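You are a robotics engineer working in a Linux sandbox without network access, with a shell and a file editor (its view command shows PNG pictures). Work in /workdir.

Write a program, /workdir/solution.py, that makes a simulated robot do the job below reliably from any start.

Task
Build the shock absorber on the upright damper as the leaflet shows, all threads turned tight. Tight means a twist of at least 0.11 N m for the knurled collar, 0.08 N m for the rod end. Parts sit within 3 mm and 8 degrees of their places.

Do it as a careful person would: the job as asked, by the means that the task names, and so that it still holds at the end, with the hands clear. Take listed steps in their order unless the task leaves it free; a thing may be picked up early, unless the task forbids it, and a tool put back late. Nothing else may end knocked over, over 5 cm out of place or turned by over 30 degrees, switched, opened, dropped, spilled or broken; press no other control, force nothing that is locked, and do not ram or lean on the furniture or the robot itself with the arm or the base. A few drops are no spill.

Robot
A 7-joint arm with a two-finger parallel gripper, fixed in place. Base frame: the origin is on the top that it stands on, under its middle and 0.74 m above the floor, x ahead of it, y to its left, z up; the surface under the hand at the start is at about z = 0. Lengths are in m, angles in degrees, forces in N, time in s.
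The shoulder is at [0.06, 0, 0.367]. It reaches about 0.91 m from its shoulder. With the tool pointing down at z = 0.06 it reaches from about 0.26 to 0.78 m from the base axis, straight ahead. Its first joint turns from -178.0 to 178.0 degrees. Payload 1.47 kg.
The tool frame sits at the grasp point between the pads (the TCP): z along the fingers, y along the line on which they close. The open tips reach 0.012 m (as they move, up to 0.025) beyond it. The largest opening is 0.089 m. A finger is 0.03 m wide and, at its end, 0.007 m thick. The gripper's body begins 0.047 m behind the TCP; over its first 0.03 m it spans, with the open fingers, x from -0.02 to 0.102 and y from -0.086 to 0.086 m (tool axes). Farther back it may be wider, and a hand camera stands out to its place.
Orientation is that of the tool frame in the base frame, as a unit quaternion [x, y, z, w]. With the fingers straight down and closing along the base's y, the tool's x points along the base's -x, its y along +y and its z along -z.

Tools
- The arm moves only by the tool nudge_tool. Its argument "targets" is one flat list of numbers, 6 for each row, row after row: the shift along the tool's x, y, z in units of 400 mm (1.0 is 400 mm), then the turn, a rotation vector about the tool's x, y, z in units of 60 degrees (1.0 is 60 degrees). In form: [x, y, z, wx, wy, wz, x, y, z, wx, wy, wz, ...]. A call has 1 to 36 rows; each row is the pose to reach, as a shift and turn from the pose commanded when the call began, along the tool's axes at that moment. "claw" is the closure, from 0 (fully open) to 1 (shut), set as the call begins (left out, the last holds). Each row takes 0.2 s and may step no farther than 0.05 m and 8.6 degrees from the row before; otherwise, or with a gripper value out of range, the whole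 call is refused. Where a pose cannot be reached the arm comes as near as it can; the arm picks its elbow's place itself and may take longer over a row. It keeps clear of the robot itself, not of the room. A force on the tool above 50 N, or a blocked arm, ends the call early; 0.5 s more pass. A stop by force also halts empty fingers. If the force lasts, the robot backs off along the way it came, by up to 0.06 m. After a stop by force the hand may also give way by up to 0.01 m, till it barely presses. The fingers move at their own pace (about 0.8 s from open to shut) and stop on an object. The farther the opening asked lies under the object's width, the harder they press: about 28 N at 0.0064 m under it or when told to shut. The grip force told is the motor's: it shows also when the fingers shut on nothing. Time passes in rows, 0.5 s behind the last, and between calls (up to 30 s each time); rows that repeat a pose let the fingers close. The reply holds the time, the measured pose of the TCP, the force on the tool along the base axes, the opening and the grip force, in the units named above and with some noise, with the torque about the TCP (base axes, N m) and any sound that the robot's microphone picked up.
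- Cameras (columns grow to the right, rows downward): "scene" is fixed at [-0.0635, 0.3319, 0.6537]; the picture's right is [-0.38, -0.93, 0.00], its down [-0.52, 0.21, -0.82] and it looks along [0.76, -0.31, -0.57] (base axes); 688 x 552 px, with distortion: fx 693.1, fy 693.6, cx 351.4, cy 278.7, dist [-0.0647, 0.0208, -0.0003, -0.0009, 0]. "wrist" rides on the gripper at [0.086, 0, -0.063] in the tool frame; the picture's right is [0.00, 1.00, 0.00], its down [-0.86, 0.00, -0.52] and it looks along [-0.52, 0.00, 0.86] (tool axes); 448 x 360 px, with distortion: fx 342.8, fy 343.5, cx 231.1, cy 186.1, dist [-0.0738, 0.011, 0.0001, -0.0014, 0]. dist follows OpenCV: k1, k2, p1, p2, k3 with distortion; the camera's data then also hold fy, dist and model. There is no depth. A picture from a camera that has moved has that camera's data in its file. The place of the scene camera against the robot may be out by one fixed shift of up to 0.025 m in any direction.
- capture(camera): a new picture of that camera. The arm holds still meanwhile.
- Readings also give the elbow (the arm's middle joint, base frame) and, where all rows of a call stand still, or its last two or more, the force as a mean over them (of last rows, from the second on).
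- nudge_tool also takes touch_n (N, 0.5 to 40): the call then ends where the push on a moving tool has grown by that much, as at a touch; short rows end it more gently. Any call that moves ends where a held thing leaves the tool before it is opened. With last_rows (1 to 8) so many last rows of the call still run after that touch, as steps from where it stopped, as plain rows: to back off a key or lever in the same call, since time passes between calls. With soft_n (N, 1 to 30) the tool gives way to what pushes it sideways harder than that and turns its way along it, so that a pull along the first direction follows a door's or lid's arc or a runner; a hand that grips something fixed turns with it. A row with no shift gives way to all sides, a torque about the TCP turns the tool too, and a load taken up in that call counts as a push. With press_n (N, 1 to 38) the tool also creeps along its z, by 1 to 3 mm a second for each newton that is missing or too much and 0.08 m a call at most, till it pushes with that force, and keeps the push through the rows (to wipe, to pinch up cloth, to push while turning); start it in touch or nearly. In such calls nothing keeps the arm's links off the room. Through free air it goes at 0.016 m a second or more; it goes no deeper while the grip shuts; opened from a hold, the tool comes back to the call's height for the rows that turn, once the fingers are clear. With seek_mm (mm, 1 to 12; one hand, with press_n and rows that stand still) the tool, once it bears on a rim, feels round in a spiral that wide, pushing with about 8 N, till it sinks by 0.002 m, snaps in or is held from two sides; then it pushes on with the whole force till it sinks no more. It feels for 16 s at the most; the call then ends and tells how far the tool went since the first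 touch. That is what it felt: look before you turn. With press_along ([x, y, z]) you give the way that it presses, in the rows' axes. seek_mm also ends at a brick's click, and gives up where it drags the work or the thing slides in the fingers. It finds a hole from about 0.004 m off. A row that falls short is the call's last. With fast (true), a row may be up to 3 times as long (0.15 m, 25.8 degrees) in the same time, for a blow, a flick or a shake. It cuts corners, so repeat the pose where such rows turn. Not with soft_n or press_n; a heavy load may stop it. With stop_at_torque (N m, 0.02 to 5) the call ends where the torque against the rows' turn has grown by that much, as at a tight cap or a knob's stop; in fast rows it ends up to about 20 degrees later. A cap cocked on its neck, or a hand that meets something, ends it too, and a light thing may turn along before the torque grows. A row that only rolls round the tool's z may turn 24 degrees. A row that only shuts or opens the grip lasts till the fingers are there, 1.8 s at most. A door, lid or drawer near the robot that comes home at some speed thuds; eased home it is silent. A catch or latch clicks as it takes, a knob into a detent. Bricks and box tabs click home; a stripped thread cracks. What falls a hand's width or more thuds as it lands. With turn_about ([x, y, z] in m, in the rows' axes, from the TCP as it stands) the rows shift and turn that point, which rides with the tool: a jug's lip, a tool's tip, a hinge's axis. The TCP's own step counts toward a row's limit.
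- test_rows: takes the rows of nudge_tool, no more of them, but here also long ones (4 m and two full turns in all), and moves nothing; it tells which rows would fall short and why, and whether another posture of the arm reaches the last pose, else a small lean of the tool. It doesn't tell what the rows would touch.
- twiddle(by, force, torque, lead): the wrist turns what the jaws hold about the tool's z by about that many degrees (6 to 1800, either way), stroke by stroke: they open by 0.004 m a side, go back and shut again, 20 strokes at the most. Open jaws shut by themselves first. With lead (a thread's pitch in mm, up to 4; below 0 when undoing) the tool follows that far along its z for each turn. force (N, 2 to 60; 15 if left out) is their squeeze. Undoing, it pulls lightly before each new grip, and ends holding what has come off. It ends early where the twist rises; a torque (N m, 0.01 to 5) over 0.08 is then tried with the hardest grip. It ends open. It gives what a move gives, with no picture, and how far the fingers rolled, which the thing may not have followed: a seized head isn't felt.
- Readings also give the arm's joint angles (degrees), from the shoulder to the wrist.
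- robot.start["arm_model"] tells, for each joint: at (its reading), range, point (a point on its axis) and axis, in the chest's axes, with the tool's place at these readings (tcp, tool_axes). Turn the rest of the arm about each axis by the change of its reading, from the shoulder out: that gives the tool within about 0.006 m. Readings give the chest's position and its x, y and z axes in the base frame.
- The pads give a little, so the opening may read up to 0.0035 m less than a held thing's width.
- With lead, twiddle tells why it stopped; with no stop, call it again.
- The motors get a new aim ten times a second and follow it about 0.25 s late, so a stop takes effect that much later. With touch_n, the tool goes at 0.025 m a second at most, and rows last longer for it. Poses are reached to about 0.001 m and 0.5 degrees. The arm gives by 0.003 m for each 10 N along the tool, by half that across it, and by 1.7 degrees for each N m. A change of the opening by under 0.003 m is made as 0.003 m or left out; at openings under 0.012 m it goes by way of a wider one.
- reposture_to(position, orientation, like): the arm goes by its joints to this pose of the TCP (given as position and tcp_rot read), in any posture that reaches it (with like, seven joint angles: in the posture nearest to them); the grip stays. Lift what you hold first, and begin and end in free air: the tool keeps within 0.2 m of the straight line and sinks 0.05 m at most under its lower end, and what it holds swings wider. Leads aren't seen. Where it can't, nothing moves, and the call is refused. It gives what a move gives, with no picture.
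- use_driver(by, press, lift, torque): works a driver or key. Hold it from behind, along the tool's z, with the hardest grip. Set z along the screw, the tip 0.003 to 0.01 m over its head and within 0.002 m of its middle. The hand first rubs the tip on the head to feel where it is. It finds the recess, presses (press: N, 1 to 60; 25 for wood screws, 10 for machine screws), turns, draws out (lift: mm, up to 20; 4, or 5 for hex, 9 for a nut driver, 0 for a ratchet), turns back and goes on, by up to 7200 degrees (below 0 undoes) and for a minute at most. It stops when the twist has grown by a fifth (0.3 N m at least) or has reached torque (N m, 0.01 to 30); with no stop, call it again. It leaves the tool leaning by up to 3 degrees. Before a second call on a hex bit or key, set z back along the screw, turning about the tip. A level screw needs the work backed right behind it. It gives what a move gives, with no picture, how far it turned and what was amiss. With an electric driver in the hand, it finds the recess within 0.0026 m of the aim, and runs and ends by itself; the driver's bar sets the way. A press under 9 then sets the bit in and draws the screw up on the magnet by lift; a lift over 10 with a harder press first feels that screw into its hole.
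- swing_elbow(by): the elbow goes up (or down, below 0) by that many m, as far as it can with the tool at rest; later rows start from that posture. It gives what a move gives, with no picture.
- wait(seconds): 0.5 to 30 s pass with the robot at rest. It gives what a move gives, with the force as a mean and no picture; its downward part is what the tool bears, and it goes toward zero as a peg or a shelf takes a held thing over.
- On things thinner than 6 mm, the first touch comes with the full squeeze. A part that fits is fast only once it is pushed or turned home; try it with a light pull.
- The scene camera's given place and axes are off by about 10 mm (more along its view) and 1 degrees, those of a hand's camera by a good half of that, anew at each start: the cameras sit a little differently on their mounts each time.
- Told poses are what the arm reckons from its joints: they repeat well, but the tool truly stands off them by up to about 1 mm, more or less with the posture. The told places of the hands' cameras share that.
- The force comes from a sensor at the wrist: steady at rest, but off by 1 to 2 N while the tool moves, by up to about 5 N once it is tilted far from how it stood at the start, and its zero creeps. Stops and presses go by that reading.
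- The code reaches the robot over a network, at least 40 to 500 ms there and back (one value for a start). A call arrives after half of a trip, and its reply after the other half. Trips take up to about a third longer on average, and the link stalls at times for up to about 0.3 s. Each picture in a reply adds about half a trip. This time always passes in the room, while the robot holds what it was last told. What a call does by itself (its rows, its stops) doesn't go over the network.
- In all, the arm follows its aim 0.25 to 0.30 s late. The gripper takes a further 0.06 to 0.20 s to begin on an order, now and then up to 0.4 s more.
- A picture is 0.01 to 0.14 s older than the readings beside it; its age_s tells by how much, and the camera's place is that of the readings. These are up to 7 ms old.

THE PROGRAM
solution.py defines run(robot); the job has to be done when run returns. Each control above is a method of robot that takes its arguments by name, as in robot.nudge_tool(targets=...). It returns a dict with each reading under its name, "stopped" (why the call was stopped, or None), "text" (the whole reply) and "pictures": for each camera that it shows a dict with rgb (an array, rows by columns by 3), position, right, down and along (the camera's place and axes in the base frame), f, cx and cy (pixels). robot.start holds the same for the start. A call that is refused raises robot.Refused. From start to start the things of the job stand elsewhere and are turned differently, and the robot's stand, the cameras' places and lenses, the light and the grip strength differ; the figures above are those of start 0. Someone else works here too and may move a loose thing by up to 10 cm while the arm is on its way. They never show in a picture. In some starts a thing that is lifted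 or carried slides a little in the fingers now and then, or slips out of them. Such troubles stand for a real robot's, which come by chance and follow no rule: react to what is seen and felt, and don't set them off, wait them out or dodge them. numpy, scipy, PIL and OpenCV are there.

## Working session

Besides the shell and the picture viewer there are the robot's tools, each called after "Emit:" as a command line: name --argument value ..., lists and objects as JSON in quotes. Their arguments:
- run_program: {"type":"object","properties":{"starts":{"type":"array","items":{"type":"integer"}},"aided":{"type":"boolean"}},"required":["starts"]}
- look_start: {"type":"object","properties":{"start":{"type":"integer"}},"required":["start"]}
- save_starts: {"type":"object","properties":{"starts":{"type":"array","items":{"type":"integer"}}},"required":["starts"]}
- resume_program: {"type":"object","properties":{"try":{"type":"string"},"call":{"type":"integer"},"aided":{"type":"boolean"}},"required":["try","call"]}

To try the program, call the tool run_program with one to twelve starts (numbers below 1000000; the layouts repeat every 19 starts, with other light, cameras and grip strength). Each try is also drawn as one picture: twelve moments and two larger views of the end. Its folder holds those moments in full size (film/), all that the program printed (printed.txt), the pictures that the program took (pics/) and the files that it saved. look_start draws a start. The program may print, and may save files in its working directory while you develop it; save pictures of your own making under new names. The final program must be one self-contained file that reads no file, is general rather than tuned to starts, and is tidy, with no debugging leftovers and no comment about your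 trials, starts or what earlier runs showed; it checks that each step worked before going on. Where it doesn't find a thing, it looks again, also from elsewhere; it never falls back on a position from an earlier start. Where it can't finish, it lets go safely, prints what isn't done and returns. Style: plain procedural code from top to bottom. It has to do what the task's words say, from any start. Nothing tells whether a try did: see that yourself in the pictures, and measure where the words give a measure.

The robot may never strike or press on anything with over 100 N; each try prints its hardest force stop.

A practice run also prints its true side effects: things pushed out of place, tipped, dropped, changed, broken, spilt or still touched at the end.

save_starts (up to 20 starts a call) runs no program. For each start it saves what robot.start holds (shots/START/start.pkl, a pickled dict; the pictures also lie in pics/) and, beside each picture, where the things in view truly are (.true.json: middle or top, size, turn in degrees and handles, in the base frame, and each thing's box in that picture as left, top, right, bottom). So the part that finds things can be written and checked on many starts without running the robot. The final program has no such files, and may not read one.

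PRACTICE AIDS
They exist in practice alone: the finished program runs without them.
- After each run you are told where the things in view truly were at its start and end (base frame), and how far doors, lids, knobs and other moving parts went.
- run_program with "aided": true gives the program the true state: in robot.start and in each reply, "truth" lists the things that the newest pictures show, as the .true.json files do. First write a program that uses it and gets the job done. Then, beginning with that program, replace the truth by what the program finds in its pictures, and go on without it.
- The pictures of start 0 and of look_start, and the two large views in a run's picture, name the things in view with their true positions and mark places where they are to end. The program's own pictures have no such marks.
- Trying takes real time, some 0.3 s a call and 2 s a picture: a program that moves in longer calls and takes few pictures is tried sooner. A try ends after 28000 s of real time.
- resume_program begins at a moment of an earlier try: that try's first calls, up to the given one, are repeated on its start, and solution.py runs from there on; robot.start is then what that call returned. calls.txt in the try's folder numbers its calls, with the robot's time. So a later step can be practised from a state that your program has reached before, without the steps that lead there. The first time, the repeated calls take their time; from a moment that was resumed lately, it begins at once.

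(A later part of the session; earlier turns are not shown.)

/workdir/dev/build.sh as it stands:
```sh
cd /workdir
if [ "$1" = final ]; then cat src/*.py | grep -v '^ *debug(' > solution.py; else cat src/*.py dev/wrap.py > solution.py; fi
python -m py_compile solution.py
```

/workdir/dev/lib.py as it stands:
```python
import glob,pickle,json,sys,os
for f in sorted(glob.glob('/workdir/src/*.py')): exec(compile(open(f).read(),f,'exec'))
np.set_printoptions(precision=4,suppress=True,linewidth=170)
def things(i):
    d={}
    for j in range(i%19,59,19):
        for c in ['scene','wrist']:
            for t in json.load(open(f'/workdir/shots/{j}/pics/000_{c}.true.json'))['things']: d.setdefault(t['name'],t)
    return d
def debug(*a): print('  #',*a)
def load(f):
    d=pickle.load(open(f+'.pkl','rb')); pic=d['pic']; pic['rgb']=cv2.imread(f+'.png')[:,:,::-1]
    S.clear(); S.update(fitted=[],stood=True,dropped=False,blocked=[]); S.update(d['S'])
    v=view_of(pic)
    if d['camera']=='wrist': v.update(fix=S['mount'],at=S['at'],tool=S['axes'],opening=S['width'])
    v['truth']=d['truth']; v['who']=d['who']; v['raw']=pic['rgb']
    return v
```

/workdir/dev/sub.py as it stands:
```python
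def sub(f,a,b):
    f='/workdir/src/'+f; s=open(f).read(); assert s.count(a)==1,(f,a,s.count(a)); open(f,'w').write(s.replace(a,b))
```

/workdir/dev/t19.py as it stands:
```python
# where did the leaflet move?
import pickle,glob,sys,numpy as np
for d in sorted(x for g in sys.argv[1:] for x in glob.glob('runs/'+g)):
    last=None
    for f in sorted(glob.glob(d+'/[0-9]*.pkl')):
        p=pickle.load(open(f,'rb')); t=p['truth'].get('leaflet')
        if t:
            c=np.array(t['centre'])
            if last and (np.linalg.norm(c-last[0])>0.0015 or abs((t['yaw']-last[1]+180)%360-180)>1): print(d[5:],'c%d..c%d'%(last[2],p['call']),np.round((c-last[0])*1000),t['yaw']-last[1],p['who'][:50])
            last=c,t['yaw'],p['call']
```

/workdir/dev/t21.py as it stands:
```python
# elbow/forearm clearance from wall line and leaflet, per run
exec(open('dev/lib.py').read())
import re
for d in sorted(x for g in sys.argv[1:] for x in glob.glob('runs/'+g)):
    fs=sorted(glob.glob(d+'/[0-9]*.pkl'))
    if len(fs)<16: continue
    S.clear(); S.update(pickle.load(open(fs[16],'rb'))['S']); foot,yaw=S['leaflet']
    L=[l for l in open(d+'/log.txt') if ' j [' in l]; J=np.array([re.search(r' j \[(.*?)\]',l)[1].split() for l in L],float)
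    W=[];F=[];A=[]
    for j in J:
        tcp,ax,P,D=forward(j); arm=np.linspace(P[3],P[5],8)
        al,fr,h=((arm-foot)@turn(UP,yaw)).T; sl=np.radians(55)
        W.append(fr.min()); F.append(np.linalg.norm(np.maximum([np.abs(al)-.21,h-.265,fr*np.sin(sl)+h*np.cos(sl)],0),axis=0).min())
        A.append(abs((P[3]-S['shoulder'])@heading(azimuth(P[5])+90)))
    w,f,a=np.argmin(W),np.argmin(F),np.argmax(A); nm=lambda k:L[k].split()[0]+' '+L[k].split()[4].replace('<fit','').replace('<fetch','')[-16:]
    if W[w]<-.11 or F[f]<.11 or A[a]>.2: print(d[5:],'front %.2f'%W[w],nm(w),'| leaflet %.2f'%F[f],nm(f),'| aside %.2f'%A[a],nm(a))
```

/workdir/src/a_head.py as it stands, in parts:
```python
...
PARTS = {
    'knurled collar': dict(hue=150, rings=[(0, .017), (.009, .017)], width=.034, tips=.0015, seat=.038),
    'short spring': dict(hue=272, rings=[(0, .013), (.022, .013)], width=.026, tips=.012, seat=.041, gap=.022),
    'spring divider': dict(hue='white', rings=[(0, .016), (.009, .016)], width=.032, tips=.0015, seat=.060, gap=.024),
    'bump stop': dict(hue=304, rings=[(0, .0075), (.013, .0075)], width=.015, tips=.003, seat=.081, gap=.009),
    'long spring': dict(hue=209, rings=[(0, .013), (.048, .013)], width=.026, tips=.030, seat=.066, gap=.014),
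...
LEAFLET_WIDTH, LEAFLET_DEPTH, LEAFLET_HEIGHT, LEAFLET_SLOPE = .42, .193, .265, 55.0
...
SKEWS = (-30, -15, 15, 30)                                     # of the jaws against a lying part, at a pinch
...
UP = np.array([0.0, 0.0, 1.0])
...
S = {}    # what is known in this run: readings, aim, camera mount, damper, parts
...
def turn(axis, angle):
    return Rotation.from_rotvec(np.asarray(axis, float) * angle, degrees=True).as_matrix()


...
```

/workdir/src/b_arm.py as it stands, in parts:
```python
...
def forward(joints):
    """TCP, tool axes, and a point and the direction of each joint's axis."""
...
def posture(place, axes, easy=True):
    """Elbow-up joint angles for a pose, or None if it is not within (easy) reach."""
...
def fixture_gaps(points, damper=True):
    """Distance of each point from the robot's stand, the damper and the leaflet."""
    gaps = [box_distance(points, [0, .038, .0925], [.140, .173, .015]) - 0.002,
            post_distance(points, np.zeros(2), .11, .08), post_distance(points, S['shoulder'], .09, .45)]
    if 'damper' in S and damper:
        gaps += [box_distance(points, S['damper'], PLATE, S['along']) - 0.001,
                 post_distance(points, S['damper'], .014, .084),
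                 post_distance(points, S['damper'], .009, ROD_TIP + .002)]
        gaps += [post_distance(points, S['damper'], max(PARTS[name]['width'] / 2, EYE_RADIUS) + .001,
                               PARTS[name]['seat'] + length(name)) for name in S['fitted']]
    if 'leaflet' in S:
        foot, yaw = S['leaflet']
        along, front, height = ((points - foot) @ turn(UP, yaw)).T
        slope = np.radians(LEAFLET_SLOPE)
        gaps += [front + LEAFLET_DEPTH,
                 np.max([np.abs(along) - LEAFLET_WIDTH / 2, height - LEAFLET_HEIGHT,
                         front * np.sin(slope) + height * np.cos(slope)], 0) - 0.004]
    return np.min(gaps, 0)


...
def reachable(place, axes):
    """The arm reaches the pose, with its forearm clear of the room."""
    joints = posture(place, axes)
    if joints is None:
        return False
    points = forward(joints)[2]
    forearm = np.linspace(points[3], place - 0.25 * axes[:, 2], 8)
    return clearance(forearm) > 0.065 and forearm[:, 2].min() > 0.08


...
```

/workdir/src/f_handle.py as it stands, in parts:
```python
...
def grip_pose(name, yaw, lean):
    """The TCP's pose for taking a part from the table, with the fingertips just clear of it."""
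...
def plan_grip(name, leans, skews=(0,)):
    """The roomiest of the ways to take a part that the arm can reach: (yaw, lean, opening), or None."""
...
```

```bash
cd /workdir && python dev/t19.py '047*' '048*' '046*' '038*'; sed -n 205,222p runs/048_start1005/log.txt | cut -c1-220; python dev/t21.py '047*' '048*'
```

```text
038_start27 c183..c202 [ 805. -276.    0.] -92.0 look<scan<inspect<fetch<fit
038_start27 c202..c209 [-805.  276.    0.] 92.0 look<take<fetch<fit
038_start34 c62..c137 [ 785. -207.    0.] -90.0 look<scan<inspect<fetch<fit
038_start34 c143..c152 [-800.  204.    0.] 94.0 look<scan<inspect<fetch<fit
038_start36 c184..c191 [ 1. -2.  0.] 0.0 look<take<fetch<fit
047_start53 c68..c152 [ 785. -207.    0.] -90.0 look<scan<inspect<fetch<fit
047_start53 c158..c169 [-785.  207.    0.] 90.0 look<scan<inspect<fetch<fit
048_start1003 c72..c131 [ 785. -207.    0.] -90.0 look<scan<inspect<fetch<fit
048_start1003 c148..c157 [-785.  207.    0.] 90.0 look<scan<inspect<fetch<fit
048_start1005 c170..c176 [ 4. -3.  0.] -1.0 look<take<fetch<fit
048_start34 c73..c140 [ 785. -207.    0.] -90.0 look<scan<inspect<fetch<fit
048_start34 c145..c155 [-785.  207.    0.] 90.0 look<scan<inspect<fetch<fit
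  # ! top spr 0.4
c165 t391 nud 1 move<rise<press_home<fit  p [414.  314.8  97.6] yl 45.5 -0.0 e [ 0.8 -0.1  0.2] F [-0.2, 0.1, 0.0] T [-0.02, -0.02, 0.0] w 0.0244 j [ 36  25   5 128  -5  28   0]  
c166 t393 nud 3 move<press_home<fit  p [413.9 314.6 189.8] yl 45.5 -0.1 e [ 0.6 -0.5 -0.2] F [-0.3, -0.1, 0.2] T [0.01, -0.04, 0.0] w 0.0244 j [ 35  12   7 127  -3  41  -2]  
  # way bump stop (np.float64(50.30808029595514), 0, 0.031)
c167 t395 nud 6 travel<inspect<fetch<fit  p [602.1 315.6  91.9] yl 49.9 -0.1 e [ 0.5 -0.9 -1.1] F [-0.5, -0.3, -0.1] T [0.03, -0.07, 0.0] w 0.0244 j [ 26  48   5  86  -4  46 -17]  
c168 t396 nud 1 move<settle<travel<inspect  p [601.8 316.7  93. ] yl 50.6 0.4 e [0.2 0.2 0. ] F [-0.3, -0.2, 0.1] T [0.03, -0.05, 0.01] w 0.0244 j [ 27  48   4  86  -5  46 -17]  
c169 t398 nud 3 jaws<inspect<fetch<fit {'claw': 0.438} p [601.9 316.7  93.1] yl 50.4 0.2 e [0.3 0.2 0.1] F [-0.2, -0.1, 0.2] T [0.01, -0.03, 0.01] w 0.0504 j [ 27  48   4  86  -5  46 -17]  
c170 PIC 025 wrist look<scan<inspect<fetch<fit 
  # scan {'bump stop': ([598.7, 317.4, 6.5], np.float64(1.0), np.float64(0.1), np.float64(1.0))}
c171 t401 nud 3 jaws<take<fetch<fit {'claw': 0.652} p [601.9 316.7  93.1] yl 50.4 0.2 e [0.3 0.2 0.1] F [-0.2, -0.2, 0.1] T [0.02, -0.03, 0.02] w 0.0312 j [ 27  48   4  86  -5  46 -17]  
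c172 t402 nud 1 travel<take<fetch<fit  p [598.7 318.1  79.2] yl 50.6 0.2 e [0.  0.7 1.2] F [-0.2, -0.2, 0.2] T [0.01, -0.03, 0.0] w 0.0312 j [ 27  49   4  87  -5  44 -17]  
c173 t403 nud 1 move<settle<travel<take  p [598.3 316.5  77.5] yl 50.4 0.4 e [-0.4 -0.9 -0.5] F [-0.1, -0.2, 0.3] T [0.02, 0.0, 0.01] w 0.0312 j [ 27  49   4  87  -5  44 -17]  
c174 t407 nud 13 move<take<fetch<fit {'touch_n': 4} p [598.5 317.   26.8] yl 50.4 0.3 e [-0.2 -0.4 -1.2] F [-0.2, 0.1, 0.3] T [-0.01, -0.02, 0.01] w 0.0312 j [ 27  56   4  84  -6  40 -17]  
c175 t409 nud 3 jaws<take<fetch<fit {'claw': 0.933} p [599.1 316.2  27.6] yl 50.5 0.0 e [ 0.4 -1.2 -0.4] F [-0.2, -0.3, 0.5] T [0.01, -0.04, 0.01] w 0.0148 j [ 27  56   4  85  -5  40 -17]  
c176 PIC 026 wrist look<take<fetch<fit TRUE in hand [-0.2  0.1 20.6] tilt 0 yaw -125.0
c177 t411 nud 2 move<take<fetch<fit  p [598.2 317.1  92.2] yl 50.5 0.0 e [-0.5 -0.3 -0.8] F [-0.1, -0.1, 0.3] T [0.01, -0.02, 0.0] w 0.0148 j [ 27  48   5  87  -5  45 -17]  
c178 t413 nud 6 travel<put_on<fit  p [412.5 313.  171.2] yl 45.4 0.0 e [-0.4 -1.6 -0.4] F [-0.2, -0.5, 0.5] T [0.05, -0.04, 0.02] w 0.0148 j [ 34  14   8 128  -3  38  -2]  
c179 t414 nud 1 move<settle<travel<put_on  p [413.3 315.3 171.7] yl 45.4 0.0 e [0.4 0.7 0.1] F [-0.2, 0.1, 0.1] T [-0.01, -0.02, 0.0] w 0.0148 j [ 34  14   8 127  -3  39  -1]  
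047_start52 front -0.15 c375 <tighten_rod_end | leaflet 0.20 c250 move<take | aside 0.24 c375 <tighten_rod_end
047_start53 front -0.05 c317 ve<take<stand_up | leaflet 0.17 c314 ve<take<stand_up | aside 0.20 c49 overviews<survey
047_start56 front -0.02 c108 w<tighten_collar | leaflet 0.18 c155 move<take | aside 0.27 c48 raise_elbow
047_start57 front 0.05 c1 lbow<find_damper | leaflet 0.21 c133 move<take | aside 0.20 c275 ve<take<stand_up
048_start1005 front -0.07 c167 travel<inspect | leaflet 0.10 c175 jaws<take | aside 0.07 c256 travel<inspect
048_start34 front -0.05 c3 avel<find_damper | leaflet 0.22 c60 move<take | aside 0.23 c3 avel<find_damper
```

```bash
cd /workdir && python - <<'EOF'
exec(open('/workdir/dev/lib.py').read())
v=load('runs/048_start1005/025'); foot,yaw=S['leaflet']; print(foot,yaw,S['damper'])
def lg(p):
    al,fr,h=((p-foot)@turn(UP,yaw)).T; sl=np.radians(55)
    return np.c_[al,fr,h,fr*np.sin(sl)+h*np.cos(sl)]
for y,l in ((50,0),(50,10),(50,-10),(140,10),(-40,-10),(-40,10)):
    pose=grip_pose('bump stop',y,l); j=posture(*pose); P=forward(j)[2]
    print(y,l,np.round(j),'\n',lg(np.vstack([P[3:],pose[0]-.25*pose[1][:,2],pose[0]])))
EOF
```

```text
[0.3563 0.1669 0.    ] 49.82214397398037 [0.4133 0.3151 0.    ]
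50 0 [ 30.  56.   0.  84.  -0.  40. -20.] 
 [[-0.0624  0.0277  0.488   0.3027]
 [ 0.2006 -0.0655  0.2749  0.1041]
 [ 0.2006 -0.0655  0.2749  0.1041]
 [ 0.2723 -0.0909  0.1779  0.0276]
 [ 0.2726 -0.0909  0.278   0.085 ]
 [ 0.2726 -0.0909  0.028  -0.0584]]
50 10 [ 31.  62.   0.  70.  -4.  58. -16.] 
 [[-0.0499  0.0282  0.4575  0.2855]
 [ 0.2406 -0.0694  0.2862  0.1073]
 [ 0.2406 -0.0694  0.2862  0.1073]
 [ 0.2957 -0.0908  0.178   0.0277]
 [ 0.3134 -0.0908  0.2765  0.0842]
 [ 0.27   -0.0909  0.0303 -0.0571]]
50 -10 [ 30.  52.   0.  95.   8.  24. -27.] 
 [[-0.0713  0.0293  0.5063  0.3144]
 [ 0.1656 -0.0562  0.2616  0.104 ]
 [ 0.1656 -0.0562  0.2616  0.104 ]
 [ 0.249  -0.091   0.1778  0.0274]
 [ 0.2317 -0.091   0.2765  0.084 ]
 [ 0.2751 -0.0909  0.0303 -0.0571]]
140 10 [ 32.  54.   0.  88. -16.  36. -95.] 
 [[-0.0625  0.0374  0.495   0.3146]
 [ 0.1964 -0.0446  0.2725  0.1198]
 [ 0.1964 -0.0446  0.2725  0.1198]
 [ 0.2723 -0.0673  0.178   0.047 ]
 [ 0.2724 -0.0501  0.2765  0.1176]
 [ 0.2726 -0.0935  0.0303 -0.0592]]
-40 -10 [ 32.  54.   0.  88. -16.  36.  85.] 
 [[-0.0626  0.0375  0.4951  0.3147]
 [ 0.1963 -0.0445  0.2725  0.1198]
 [ 0.1963 -0.0445  0.2725  0.1198]
 [ 0.2722 -0.0672  0.178   0.0471]
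 [ 0.2724 -0.0501  0.2765  0.1176]
 [ 0.2726 -0.0935  0.0303 -0.0592]]
-40 10 [28. 58.  0. 79. 13. 48. 59.] 
 [[-0.0624  0.0155  0.4777  0.2867]
 [ 0.207  -0.0927  0.2803  0.0848]
 [ 0.207  -0.0927  0.2803  0.0848]
 [ 0.2723 -0.1143  0.178   0.0085]
 [ 0.2727 -0.1318  0.2765  0.0507]
 [ 0.2726 -0.0884  0.0303 -0.055 ]]
```

```bash
cd /workdir && grep -n "way bump" runs/0*_start{17,36,55,1005}/log.txt | cut -c1-150; python dev/t19.py '*_start17' '*_start36' '*_start55'; grep -A12 "way bump" runs/038_start36/log.txt | cut -c1-200; ls runs/048_start1005/film | head -20
```

```text
runs/035_start17/log.txt:226:  # way bump stop (np.float64(50.084958094183385), 10, 0.031)
runs/035_start17/log.txt:244:  # way bump stop (np.float64(62.06404123439049), 0, 0.031)
runs/038_start36/log.txt:228:  # way bump stop (np.float64(50.37023565362613), 10, 0.031)
runs/038_start36/log.txt:247:  # way bump stop (np.float64(62.13457626256043), 0, 0.031)
runs/047_start55/log.txt:255:  # way bump stop (np.float64(50.32887682259366), 10, 0.031)
runs/047_start55/log.txt:271:  # way bump stop (np.float64(62.141205542129406), 0, 0.031)
runs/048_start1005/log.txt:208:  # way bump stop (np.float64(50.30808029595514), 0, 0.031)
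038_start36 c184..c191 [ 1. -2.  0.] 0.0 look<take<fetch<fit
  # way bump stop (np.float64(50.37023565362613), 10, 0.031)
c181 t396 nud 6 travel<inspect<fetch<fit  p [606.5 323.4  93. ] yl 50.1 10.3 e [-0.6 -0.9 -1.3] F [0.4, -0.5, -0.5] T [0.06, 0.07, -0.01] w 0.0236 j [ 24  59  13  66 -15  66 -11]  
c182 t397 nud 1 move<settle<travel<inspect  p [607.7 324.7  94.7] yl 50.8 9.8 e [0.6 0.4 0.4] F [0.4, -0.6, -0.3] T [0.1, 0.09, -0.02] w 0.0236 j [ 24  58  13  67 -16  66 -11]  
c183 t398 nud 3 jaws<inspect<fetch<fit {'claw': 0.438} p [607.7 324.6  94.7] yl 50.8 9.8 e [0.6 0.3 0.4] F [0.4, -0.6, -0.4] T [0.08, 0.08, -0.01] w 0.0496 j [ 24  58  13  67 -16  66 -11]  
c184 PIC 023 wrist look<scan<inspect<fetch<fit 
  # scan {'bump stop': ([598.7, 317.1, 6.5], np.float64(1.0), np.float64(0.1), np.float64(1.0))}
c185 t402 nud 3 jaws<take<fetch<fit {'claw': 0.652} p [607.7 324.6  94.7] yl 50.8 9.8 e [0.6 0.3 0.4] F [0.4, -0.6, -0.3] T [0.08, 0.08, -0.01] w 0.0304 j [ 24  58  13  67 -16  66 -11]  
c186 t403 nud 1 travel<take<fetch<fit  p [603.3 322.   80.7] yl 50.8 9.8 e [0.7 0.1 1.1] F [0.4, -0.3, -0.3] T [0.03, 0.06, -0.01] w 0.0304 j [ 24  58  13  69 -16  64 -11]  
c187 t404 nud 1 move<settle<travel<take  p [602.7 322.   78.4] yl 50.5 10.0 e [ 0.1  0.1 -1.2] F [0.1, -0.5, -0.6] T [0.07, 0.04, 0.0] w 0.0304 j [ 24  59  13  69 -16  64 -11]  
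c188 t406 nud 1 move<take<fetch<fit  p [599.5 318.1  50. ] yl 50.5 10.0 e [ 0.2  0.3 -0. ] F [0.0, -0.6, -0.3] T [0.07, 0.02, 0.0] w 0.0304 j [ 24  61  12  70 -16  61 -11]  
c189 t408 nud 6 move<take<fetch<fit {'touch_n': 4} p [597.6 315.2  30.6] yl 50.5 10.0 e [0.5 0.  0.3] F [0.2, -0.2, -0.4] T [0.03, 0.05, -0.01] w 0.0304 j [ 24  63  12  70 -16  58 -11]  
c190 t410 nud 3 jaws<take<fetch<fit {'claw': 0.933} p [597.3 315.   30.5] yl 50.4 9.9 e [ 0.2 -0.2  0.2] F [0.8, -0.1, 1.2] T [0.04, 0.05, -0.01] w 0.0148 j [ 24  62  12  70 -16  58 -10]  
c191 PIC 024 wrist look<take<fetch<fit TRUE in hand [ 5.9  0.7 22.8] tilt 0 yaw -125.0
--
  # way bump stop (np.float64(62.13457626256043), 0, 0.031)
c198 t424 nud 2 travel<inspect<fetch<fit  p [240.4 341.8  93. ] yl 62.3 -0.2 e [-0.5 -0.5  0. ] F [0.2, -0.4, -0.1] T [0.06, 0.02, 0.0] w 0.0288 j [ 36  16  23 146 -18  20  14]  
c199 t426 nud 3 jaws<inspect<fetch<fit {'claw': 0.438} p [240.4 341.8  93.1] yl 62.3 -0.3 e [-0.5 -0.5  0.1] F [0.0, -0.4, -0.3] T [0.06, 0.0, 0.01] w 0.05 j [ 36  16  23 146 -18  20  13]  
c200 PIC 025 wrist look<scan<inspect<fetch<fit 
  # scan {'bump stop': ([240.7, 342.1, 6.5], np.float64(1.0), np.float64(0.1), np.float64(1.0))}
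c201 t429 nud 3 jaws<take<fetch<fit {'claw': 0.652} p [240.4 341.9  93. ] yl 62.3 -0.3 e [-0.5 -0.4  0. ] F [0.0, -0.5, -0.4] T [0.07, 0.0, 0.0] w 0.0308 j [ 36  16  23 146 -18  20  13]  
c202 t430 nud 1 travel<take<fetch<fit  p [239.9 341.7  78. ] yl 62.3 -0.3 e [-0.8 -0.4  0. ] F [0.5, -0.2, -0.3] T [0.03, 0.08, 0.01] w 0.0308 j [ 38  19  20 145 -22  18  16]  
c203 t431 nud 1 move<take<fetch<fit  p [240.1 341.8  47.7] yl 62.3 -0.2 e [-0.6 -0.3 -0.3] F [-0.1, -0.1, -0.5] T [0.01, -0.02, 0.01] w 0.0308 j [ 43  25  15 144 -27  13  20]  
c204 t433 nud 6 move<take<fetch<fit {'touch_n': 4} p [240.6 342.1  27.9] yl 62.3 -0.3 e [-0.1 -0.  -0.1] F [0.0, -0.2, -0.2] T [0.04, 0.0, 0.0] w 0.0308 j [ 46  29  11 142 -30  10  23]  
c205 t435 nud 3 jaws<take<fetch<fit {'claw': 0.933} p [240.5 342.   28. ] yl 62.3 -0.3 e [-0.2 -0.1  0. ] F [0.0, -0.3, -0.3] T [0.04, 0.0, 0.01] w 0.0148 j [ 46  29  11 142 -30  10  23]  
c206 PIC 026 wrist look<take<fetch<fit TRUE in hand [ 0.1  0.5 21. ] tilt 0 yaw -113.0
c207 t437 nud 2 move<take<fetch<fit  p [240.3 341.1  92.9] yl 62.3 -0.3 e [-0.4 -1.  -0.1] F [0.5, -0.2, -0.6] T [0.05, 0.08, 0.0] w 0.0148 j [ 35  16  24 146 -19  20  14]  
c208 t439 nud 8 travel<put_on<fit  p [412.7 314.4 172.4] yl 46.0 -0.2 e [-0.8 -0.3  0.4] F [0.0, -0.2, -0.7] T [0.04, 0.01, 0.01] w 0.0148 j [ 21  15  21 127  -9  39   2]  
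00_0s.png
01_29s.png
02_67s.png
03_98s.png
04_132s.png
05_199s.png
06_255s.png
07_356s.png
08_448s.png
09_555s.png
10_768s.png
11_832s.png
```

```bash
cd /workdir && cat > dev/t26.py <<'EOF'
# offline: first grip plan for each part in each layout
exec(open('dev/lib.py').read())
seen={}
for d in sorted(glob.glob('runs/03[58]*')+glob.glob('runs/04[678]*')+glob.glob('runs/030*')):
    seen[int(d.split('start')[1])%19]=d
out={}
for lay,d in sorted(seen.items()):
    fs=sorted(glob.glob(d+'/[0-9]*.pkl'))
    f=[f for f in fs if 'inspect' in pickle.load(open(f,'rb'))['who']][0]
    v=load(f[:-4]); row=[]
    for name in PARTS:
        if name not in S['places']: continue
        way = (plan_grip(name, [0]) or plan_grip(name, [-10, 10, -20, 20]) or plan_grip(name, [-30, 30, -40, 40]) or plan_grip(name, [0, -20, 20, -40, 40], SKEWS))
        out[lay,name]=way and (round(way[0]),way[1])
        S['places'].pop(name); S['fitted'].append(name)
if os.path.exists('/tmp/plans.pkl'):
    old=pickle.load(open('/tmp/plans.pkl','rb')); print([(k,old.get(k),out[k]) for k in out if old.get(k)!=out[k]])
else: pickle.dump(out,open('/tmp/plans.pkl','wb')); print(len(seen),[(k,w) for k,w in out.items() if not w or w[1]])
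EOF
rm -f /tmp/plans.pkl; python dev/t26.py; python - <<'EOF'
exec(open('/workdir/dev/sub.py').read())
sub('b_arm.py','''np.abs(along) - LEAFLET_WIDTH / 2, height''','''np.abs(along) - LEAFLET_WIDTH / 2 - 0.008, height''')
sub('b_arm.py','''    forearm = np.linspace(points[3], place - 0.25 * axes[:, 2], 8)
''','''    forearm = np.vstack([np.linspace(points[3], place - 0.25 * axes[:, 2], 8), points[5:].mean(0)])
''')
EOF
python dev/t26.py
```

```text
19 [((1, 'knurled collar'), (50, -10)), ((2, 'bump stop'), (37, 10)), ((4, 'knurled collar'), (-24, 20)), ((4, 'spring divider'), (-69, 10)), ((4, 'spring cup'), (-39, 20)), ((6, 'spring divider'), (4, 20)), ((9, 'short spring'), (48, -10)), ((10, 'short spring'), (-6, -10)), ((12, 'rod end'), (-83, 20)), ((14, 'spring cup'), (26, -20)), ((15, 'short spring'), (-40, -10)), ((15, 'rod end'), (-58, 20))]
[((17, 'bump stop'), (50, 0), (70, 20))]
```

```bash
cd /workdir && sh dev/build.sh && python -c "import ast;ast.parse(open('solution.py').read())" && echo ok
```

```text
ok
```

Emit:
run_program --starts '[34,1019,1022,1024,1006,1007,1008,1009,1010,1011,1012,1013]' --aided true

```text
start 34: the program ran to its end; ended at 879 s after 395 calls; force stops 0; side effects: none; picture: runs/049_start34/film.png
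truly, at the start (base frame, m): short spring middle [0.611, -0.468, 0.011], turned 16.0 degrees; spring divider middle [0.356, -0.254, 0.005], turned 118.0 degrees; bump stop middle [0.391, -0.181, 0.007], turned -51.0 degrees; long spring middle [0.382, -0.445, 0.024], turned -30.0 degrees; spring cup middle [0.467, -0.256, 0.006], turned -143.0 degrees; knurled collar middle [0.239, -0.247, 0.005], turned 54.0 degrees; rod end middle [0.163, -0.196, 0.006], turned -58.0 degrees
truly, at the end (base frame, m): short spring middle [0.315, -0.343, 0.052], turned 8.0 degrees; spring divider middle [0.315, -0.343, 0.065], turned 122.0 degrees; long spring middle [0.314, -0.342, 0.09], turned -22.0 degrees; spring cup middle [0.314, -0.343, 0.116], turned -155.0 degrees; knurled collar middle [0.315, -0.343, 0.037], turned 86.0 degrees; rod end middle [0.315, -0.343, 0.138], turned -54.0 degrees; leaflet middle [0.156, -0.473, 0.133], turned 135.0 degrees
The rod end is tight, but its eye is turned by -11 degrees.
The shock absorber is built.

start 1019: the program ran to its end; ended at 968 s after 404 calls; force stops 0; side effects: none; picture: runs/049_start1019/film.png
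truly, at the start (base frame, m): short spring middle [-0.004, -0.36, 0.011], turned -154.0 degrees; spring divider middle [0.128, -0.369, 0.005], turned -87.0 degrees; bump stop middle [0.101, -0.473, 0.007], turned 108.0 degrees; long spring middle [0.168, -0.449, 0.024], turned -106.0 degrees; spring cup middle [0.023, -0.659, 0.006], turned -130.0 degrees; knurled collar middle [0.036, -0.56, 0.005], turned -129.0 degrees; rod end middle [-0.005, -0.212, 0.006], turned -82.0 degrees; leaflet middle [-0.174, -0.445, 0.133], turned 90.0 degrees
truly, at the end (base frame, m): short spring middle [0.03, -0.465, 0.052], turned -140.0 degrees; spring divider middle [0.03, -0.465, 0.065], turned -99.0 degrees; bump stop middle [0.03, -0.465, 0.088], turned -11.0 degrees; long spring middle [0.03, -0.464, 0.09], turned -129.0 degrees; spring cup middle [0.03, -0.465, 0.116], turned -127.0 degrees; knurled collar middle [0.03, -0.465, 0.037], turned -131.0 degrees; rod end middle [0.03, -0.465, 0.138], turned -88.0 degrees; leaflet middle [-0.174, -0.445, 0.133], turned 90.0 degrees
The shock absorber is built.

start 1022: the program ran to its end; ended at 856 s after 423 calls; force stops 0; side effects: none; picture: runs/049_start1022/film.png
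truly, at the start (base frame, m): short spring middle [0.611, -0.468, 0.011], turned 16.0 degrees; spring divider middle [0.356, -0.254, 0.005], turned 118.0 degrees; bump stop middle [0.391, -0.181, 0.007], turned -51.0 degrees; long spring middle [0.382, -0.445, 0.024], turned -30.0 degrees; spring cup middle [0.467, -0.256, 0.006], turned -143.0 degrees; knurled collar middle [0.239, -0.247, 0.005], turned 54.0 degrees; rod end middle [0.163, -0.196, 0.006], turned -58.0 degrees; leaflet middle [0.156, -0.473, 0.133], turned 135.0 degrees
truly, at the end (base frame, m): short spring middle [0.314, -0.343, 0.052], turned 9.0 degrees; spring divider middle [0.314, -0.343, 0.065], turned 121.0 degrees; bump stop middle [0.315, -0.343, 0.088], turned -67.0 degrees; long spring middle [0.314, -0.343, 0.09], turned -21.0 degrees; spring cup middle [0.314, -0.343, 0.116], turned -152.0 degrees; knurled collar middle [0.315, -0.343, 0.037], turned 87.0 degrees; rod end middle [0.315, -0.343, 0.138], turned 136.0 degrees; leaflet middle [0.156, -0.473, 0.133], turned 135.0 degrees
The shock absorber is built.

start 1024: the program ran to its end; ended at 863 s after 377 calls; force stops 0; side effects: none; picture: runs/049_start1024/film.png
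truly, at the start (base frame, m): short spring middle [0.431, 0.414, 0.011], turned 75.0 degrees; spring divider middle [0.356, 0.241, 0.005], turned -135.0 degrees; bump stop middle [0.599, 0.316, 0.007], turned -125.0 degrees; long spring middle [0.349, 0.415, 0.024], turned -153.0 degrees; spring cup middle [0.503, 0.487, 0.006], turned 42.0 degrees; knurled collar middle [0.272, 0.226, 0.005], turned -53.0 degrees; rod end middle [0.563, 0.423, 0.006], turned 130.0 degrees; leaflet middle [0.429, 0.107, 0.133], turned -130.0 degrees
truly, at the end (base frame, m): short spring middle [0.414, 0.314, 0.052], turned 70.0 degrees; spring divider middle [0.414, 0.314, 0.065], turned -97.0 degrees; bump stop middle [0.414, 0.315, 0.088], turned -148.0 degrees; long spring middle [0.413, 0.314, 0.09], turned -164.0 degrees; spring cup middle [0.413, 0.314, 0.116], turned 29.0 degrees; knurled collar middle [0.414, 0.315, 0.037], turned -54.0 degrees; rod end middle [0.414, 0.315, 0.138], turned 46.0 degrees; leaflet middle [0.429, 0.107, 0.133], turned -130.0 degrees
The shock absorber is built.

start 1006: the program ran to its end; ended at 896 s after 385 calls; force stops 0; side effects: none; picture: runs/049_start1006/film.png
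truly, at the start (base frame, m): short spring middle [0.189, -0.268, 0.011], turned -166.0 degrees; spring divider middle [0.245, -0.434, 0.005], turned 100.0 degrees; bump stop middle [0.422, -0.276, 0.007], turned -30.0 degrees; long spring middle [0.24, -0.234, 0.024], turned 94.0 degrees; spring cup middle [0.311, -0.25, 0.006], turned -28.0 degrees; knurled collar middle [0.33, -0.43, 0.005], turned -72.0 degrees; rod end middle [0.33, -0.195, 0.006], turned -50.0 degrees; leaflet middle [0.086, -0.473, 0.133], turned 135.0 degrees
truly, at the end (base frame, m): short spring middle [0.243, -0.343, 0.052], turned -106.0 degrees; spring divider middle [0.244, -0.343, 0.065], turned 15.0 degrees; bump stop middle [0.244, -0.343, 0.088], turned -36.0 degrees; long spring middle [0.244, -0.342, 0.09], turned 87.0 degrees; spring cup middle [0.244, -0.343, 0.116], turned 3.0 degrees; knurled collar middle [0.244, -0.343, 0.037], turned -62.0 degrees; rod end middle [0.244, -0.343, 0.138], turned -44.0 degrees; leaflet middle [0.086, -0.473, 0.133], turned 135.0 degrees
The shock absorber is built.

start 1007: the program ran to its end; ended at 821 s after 401 calls; force stops 0; side effects: none; picture: runs/049_start1007/film.png
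truly, at the start (base frame, m): short spring middle [0.599, -0.086, 0.011], turned 87.0 degrees; spring divider middle [0.511, 0.08, 0.005], turned -142.0 degrees; bump stop middle [0.387, 0.057, 0.007], turned 68.0 degrees; long spring middle [0.672, 0.147, 0.024], turned 160.0 degrees; spring cup middle [0.676, 0.072, 0.006], turned 105.0 degrees; knurled collar middle [0.582, 0.12, 0.005], turned -11.0 degrees; rod end middle [0.456, 0.036, 0.006], turned -103.0 degrees; leaflet middle [0.531, -0.219, 0.133], turned -180.0 degrees
truly, at the end (base frame, m): short spring middle [0.565, -0.02, 0.052], turned 20.0 degrees; spring divider middle [0.565, -0.02, 0.065], turned -152.0 degrees; bump stop middle [0.565, -0.02, 0.088], turned 80.0 degrees; long spring middle [0.565, -0.02, 0.09], turned 148.0 degrees; spring cup middle [0.565, -0.02, 0.116], turned 100.0 degrees; knurled collar middle [0.565, -0.02, 0.037], turned -18.0 degrees; rod end middle [0.565, -0.02, 0.138], turned 1.0 degrees; leaflet middle [0.531, -0.219, 0.133], turned -180.0 degrees
The shock absorber is built.

start 1008: the program ran to its end; ended at 908 s after 374 calls; force stops 0; side effects: none; picture: runs/049_start1008/film.png
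truly, at the start (base frame, m): short spring middle [0.351, 0.485, 0.011], turned 167.0 degrees; spring divider middle [0.335, 0.292, 0.005], turned -108.0 degrees; bump stop middle [0.418, 0.459, 0.007], turned -56.0 degrees; long spring middle [0.323, 0.416, 0.024], turned 158.0 degrees; spring cup middle [0.289, 0.508, 0.006], turned -48.0 degrees; knurled collar middle [0.528, 0.557, 0.005], turned -14.0 degrees; rod end middle [0.475, 0.483, 0.006], turned 24.0 degrees; leaflet middle [0.542, 0.232, 0.133], turned -135.0 degrees
truly, at the end (base frame, m): short spring middle [0.413, 0.385, 0.052], turned 148.0 degrees; spring divider middle [0.413, 0.386, 0.065], turned -81.0 degrees; bump stop middle [0.414, 0.385, 0.088], turned -104.0 degrees; long spring middle [0.413, 0.386, 0.09], turned 109.0 degrees; spring cup middle [0.413, 0.386, 0.116], turned -68.0 degrees; knurled collar middle [0.414, 0.385, 0.037], turned -21.0 degrees; rod end middle [0.414, 0.385, 0.138], turned 45.0 degrees; leaflet middle [0.542, 0.232, 0.133], turned -135.0 degrees
The shock absorber is built.

start 1009: the program ran to its end; ended at 842 s after 385 calls; force stops 0; side effects: none; picture: runs/049_start1009/film.png
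truly, at the start (base frame, m): short spring middle [0.571, 0.017, 0.011], turned 80.0 degrees; spring divider middle [0.493, 0.07, 0.005], turned 119.0 degrees; bump stop middle [0.232, 0.126, 0.007], turned -116.0 degrees; long spring middle [0.309, 0.093, 0.024], turned -126.0 degrees; spring cup middle [0.736, 0.02, 0.006], turned -125.0 degrees; knurled collar middle [0.297, -0.068, 0.005], turned 161.0 degrees; rod end middle [0.468, -0.083, 0.006], turned 129.0 degrees; leaflet middle [0.395, -0.224, 0.133], turned -180.0 degrees
truly, at the end (base frame, m): short spring middle [0.415, -0.02, 0.052], turned 71.0 degrees; spring divider middle [0.415, -0.02, 0.065], turned 108.0 degrees; bump stop middle [0.415, -0.02, 0.088], turned -158.0 degrees; long spring middle [0.416, -0.02, 0.09], turned -148.0 degrees; spring cup middle [0.415, -0.02, 0.116], turned -128.0 degrees; knurled collar middle [0.415, -0.02, 0.037], turned 174.0 degrees; rod end middle [0.415, -0.02, 0.138], turned 180.0 degrees; leaflet middle [0.395, -0.224, 0.133], turned -180.0 degrees
The shock absorber is built.

start 1010: the program ran to its end; ended at 827 s after 356 calls; force stops 0; side effects: none; picture: runs/049_start1010/film.png
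truly, at the start (base frame, m): short spring middle [0.413, 0.375, 0.011], turned 116.0 degrees; spring divider middle [0.302, 0.055, 0.005], turned -100.0 degrees; bump stop middle [0.571, 0.379, 0.007], turned -56.0 degrees; long spring middle [0.481, 0.306, 0.024], turned 85.0 degrees; spring cup middle [0.326, 0.265, 0.006], turned 80.0 degrees; knurled collar middle [0.384, 0.162, 0.005], turned -24.0 degrees; rod end middle [0.296, 0.196, 0.006], turned -121.0 degrees
truly, at the end (base frame, m): short spring middle [0.414, 0.244, 0.052], turned 119.0 degrees; spring divider middle [0.414, 0.244, 0.065], turned -66.0 degrees; bump stop middle [0.414, 0.244, 0.088], turned -47.0 degrees; long spring middle [0.414, 0.244, 0.09], turned 94.0 degrees; spring cup middle [0.414, 0.244, 0.116], turned 81.0 degrees; knurled collar middle [0.414, 0.244, 0.037], turned 5.0 degrees; rod end middle [0.414, 0.244, 0.138], turned 46.0 degrees; leaflet middle [0.544, 0.086, 0.133], turned -135.0 degrees
The shock absorber is built.

start 1011: the program ran to its end; ended at 904 s after 467 calls; force stops 0; side effects: none; picture: runs/049_start1011/film.png
truly, at the start (base frame, m): short spring middle [0.293, -0.343, 0.011], turned -76.0 degrees; spring divider middle [0.137, -0.196, 0.005], turned 22.0 degrees; bump stop middle [0.3, -0.219, 0.007], turned 43.0 degrees; long spring middle [0.35, -0.197, 0.024], turned 136.0 degrees; spring cup middle [0.202, -0.159, 0.006], turned 147.0 degrees; knurled collar middle [0.227, -0.078, 0.005], turned 98.0 degrees; rod end middle [0.432, -0.199, 0.006], turned -32.0 degrees; leaflet middle [0.159, -0.445, 0.133], turned 138.0 degrees
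truly, at the end (base frame, m): short spring middle [0.244, -0.272, 0.052], turned -79.0 degrees; spring divider middle [0.244, -0.272, 0.065], turned 58.0 degrees; bump stop middle [0.244, -0.273, 0.088], turned -23.0 degrees; long spring middle [0.244, -0.273, 0.09], turned 123.0 degrees; spring cup middle [0.244, -0.273, 0.116], turned 173.0 degrees; knurled collar middle [0.244, -0.272, 0.037], turned 81.0 degrees; rod end middle [0.244, -0.272, 0.138], turned 125.0 degrees; leaflet middle [0.159, -0.445, 0.133], turned 138.0 degrees
The rod end is tight, but its eye is turned by -11 degrees.
The shock absorber is built.

start 1012: the program ran to its end; ended at 793 s after 364 calls; force stops 0; side effects: none; picture: runs/049_start1012/film.png
truly, at the start (base frame, m): short spring middle [0.514, -0.245, 0.011], turned 143.0 degrees; spring divider middle [0.279, -0.193, 0.005], turned -124.0 degrees; bump stop middle [0.458, -0.415, 0.007], turned -55.0 degrees; long spring middle [0.451, -0.346, 0.024], turned -39.0 degrees; spring cup middle [0.497, -0.522, 0.006], turned 110.0 degrees; knurled collar middle [0.589, -0.356, 0.005], turned -142.0 degrees; rod end middle [0.464, -0.09, 0.006], turned 122.0 degrees; leaflet middle [0.227, -0.402, 0.133], turned 135.0 degrees
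truly, at the end (base frame, m): short spring middle [0.385, -0.273, 0.052], turned 121.0 degrees; spring divider middle [0.385, -0.272, 0.065], turned -107.0 degrees; bump stop middle [0.386, -0.272, 0.088], turned -55.0 degrees; long spring middle [0.385, -0.272, 0.09], turned -43.0 degrees; spring cup middle [0.385, -0.272, 0.116], turned 116.0 degrees; knurled collar middle [0.385, -0.272, 0.037], turned -148.0 degrees; rod end middle [0.385, -0.272, 0.138], turned -46.0 degrees; leaflet middle [0.227, -0.402, 0.133], turned 135.0 degrees
The shock absorber is built.

start 1013: the program ran to its end; ended at 433 s after 208 calls; force stops 0; side effects: none; picture: runs/049_start1013/film.png
truly, at the start (base frame, m): short spring middle [0.262, 0.502, 0.011], turned -75.0 degrees; spring divider middle [0.159, 0.201, 0.005], turned 81.0 degrees; bump stop middle [0.438, 0.362, 0.007], turned -123.0 degrees; long spring middle [0.328, 0.453, 0.024], turned -171.0 degrees; spring cup middle [0.432, 0.538, 0.006], turned 42.0 degrees; knurled collar middle [0.186, 0.4, 0.005], turned 27.0 degrees; rod end middle [0.252, 0.267, 0.006], turned -104.0 degrees
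truly, at the end (base frame, m): short spring middle [0.343, 0.314, 0.052], turned -95.0 degrees; spring divider middle [0.159, 0.201, 0.005], turned 81.0 degrees; bump stop middle [0.438, 0.362, 0.007], turned -123.0 degrees; long spring middle [0.328, 0.453, 0.024], turned -171.0 degrees; spring cup middle [0.432, 0.538, 0.006], turned 42.0 degrees; knurled collar middle [0.343, 0.315, 0.037], turned 0.0 degrees; rod end middle [0.252, 0.267, 0.006], turned -104.0 degrees; leaflet middle [0.499, 0.216, 0.133], turned -137.0 degrees
Stopped, because the spring divider was not found within reach. Not done: spring divider, bump stop, long spring, spring cup, rod end.
```

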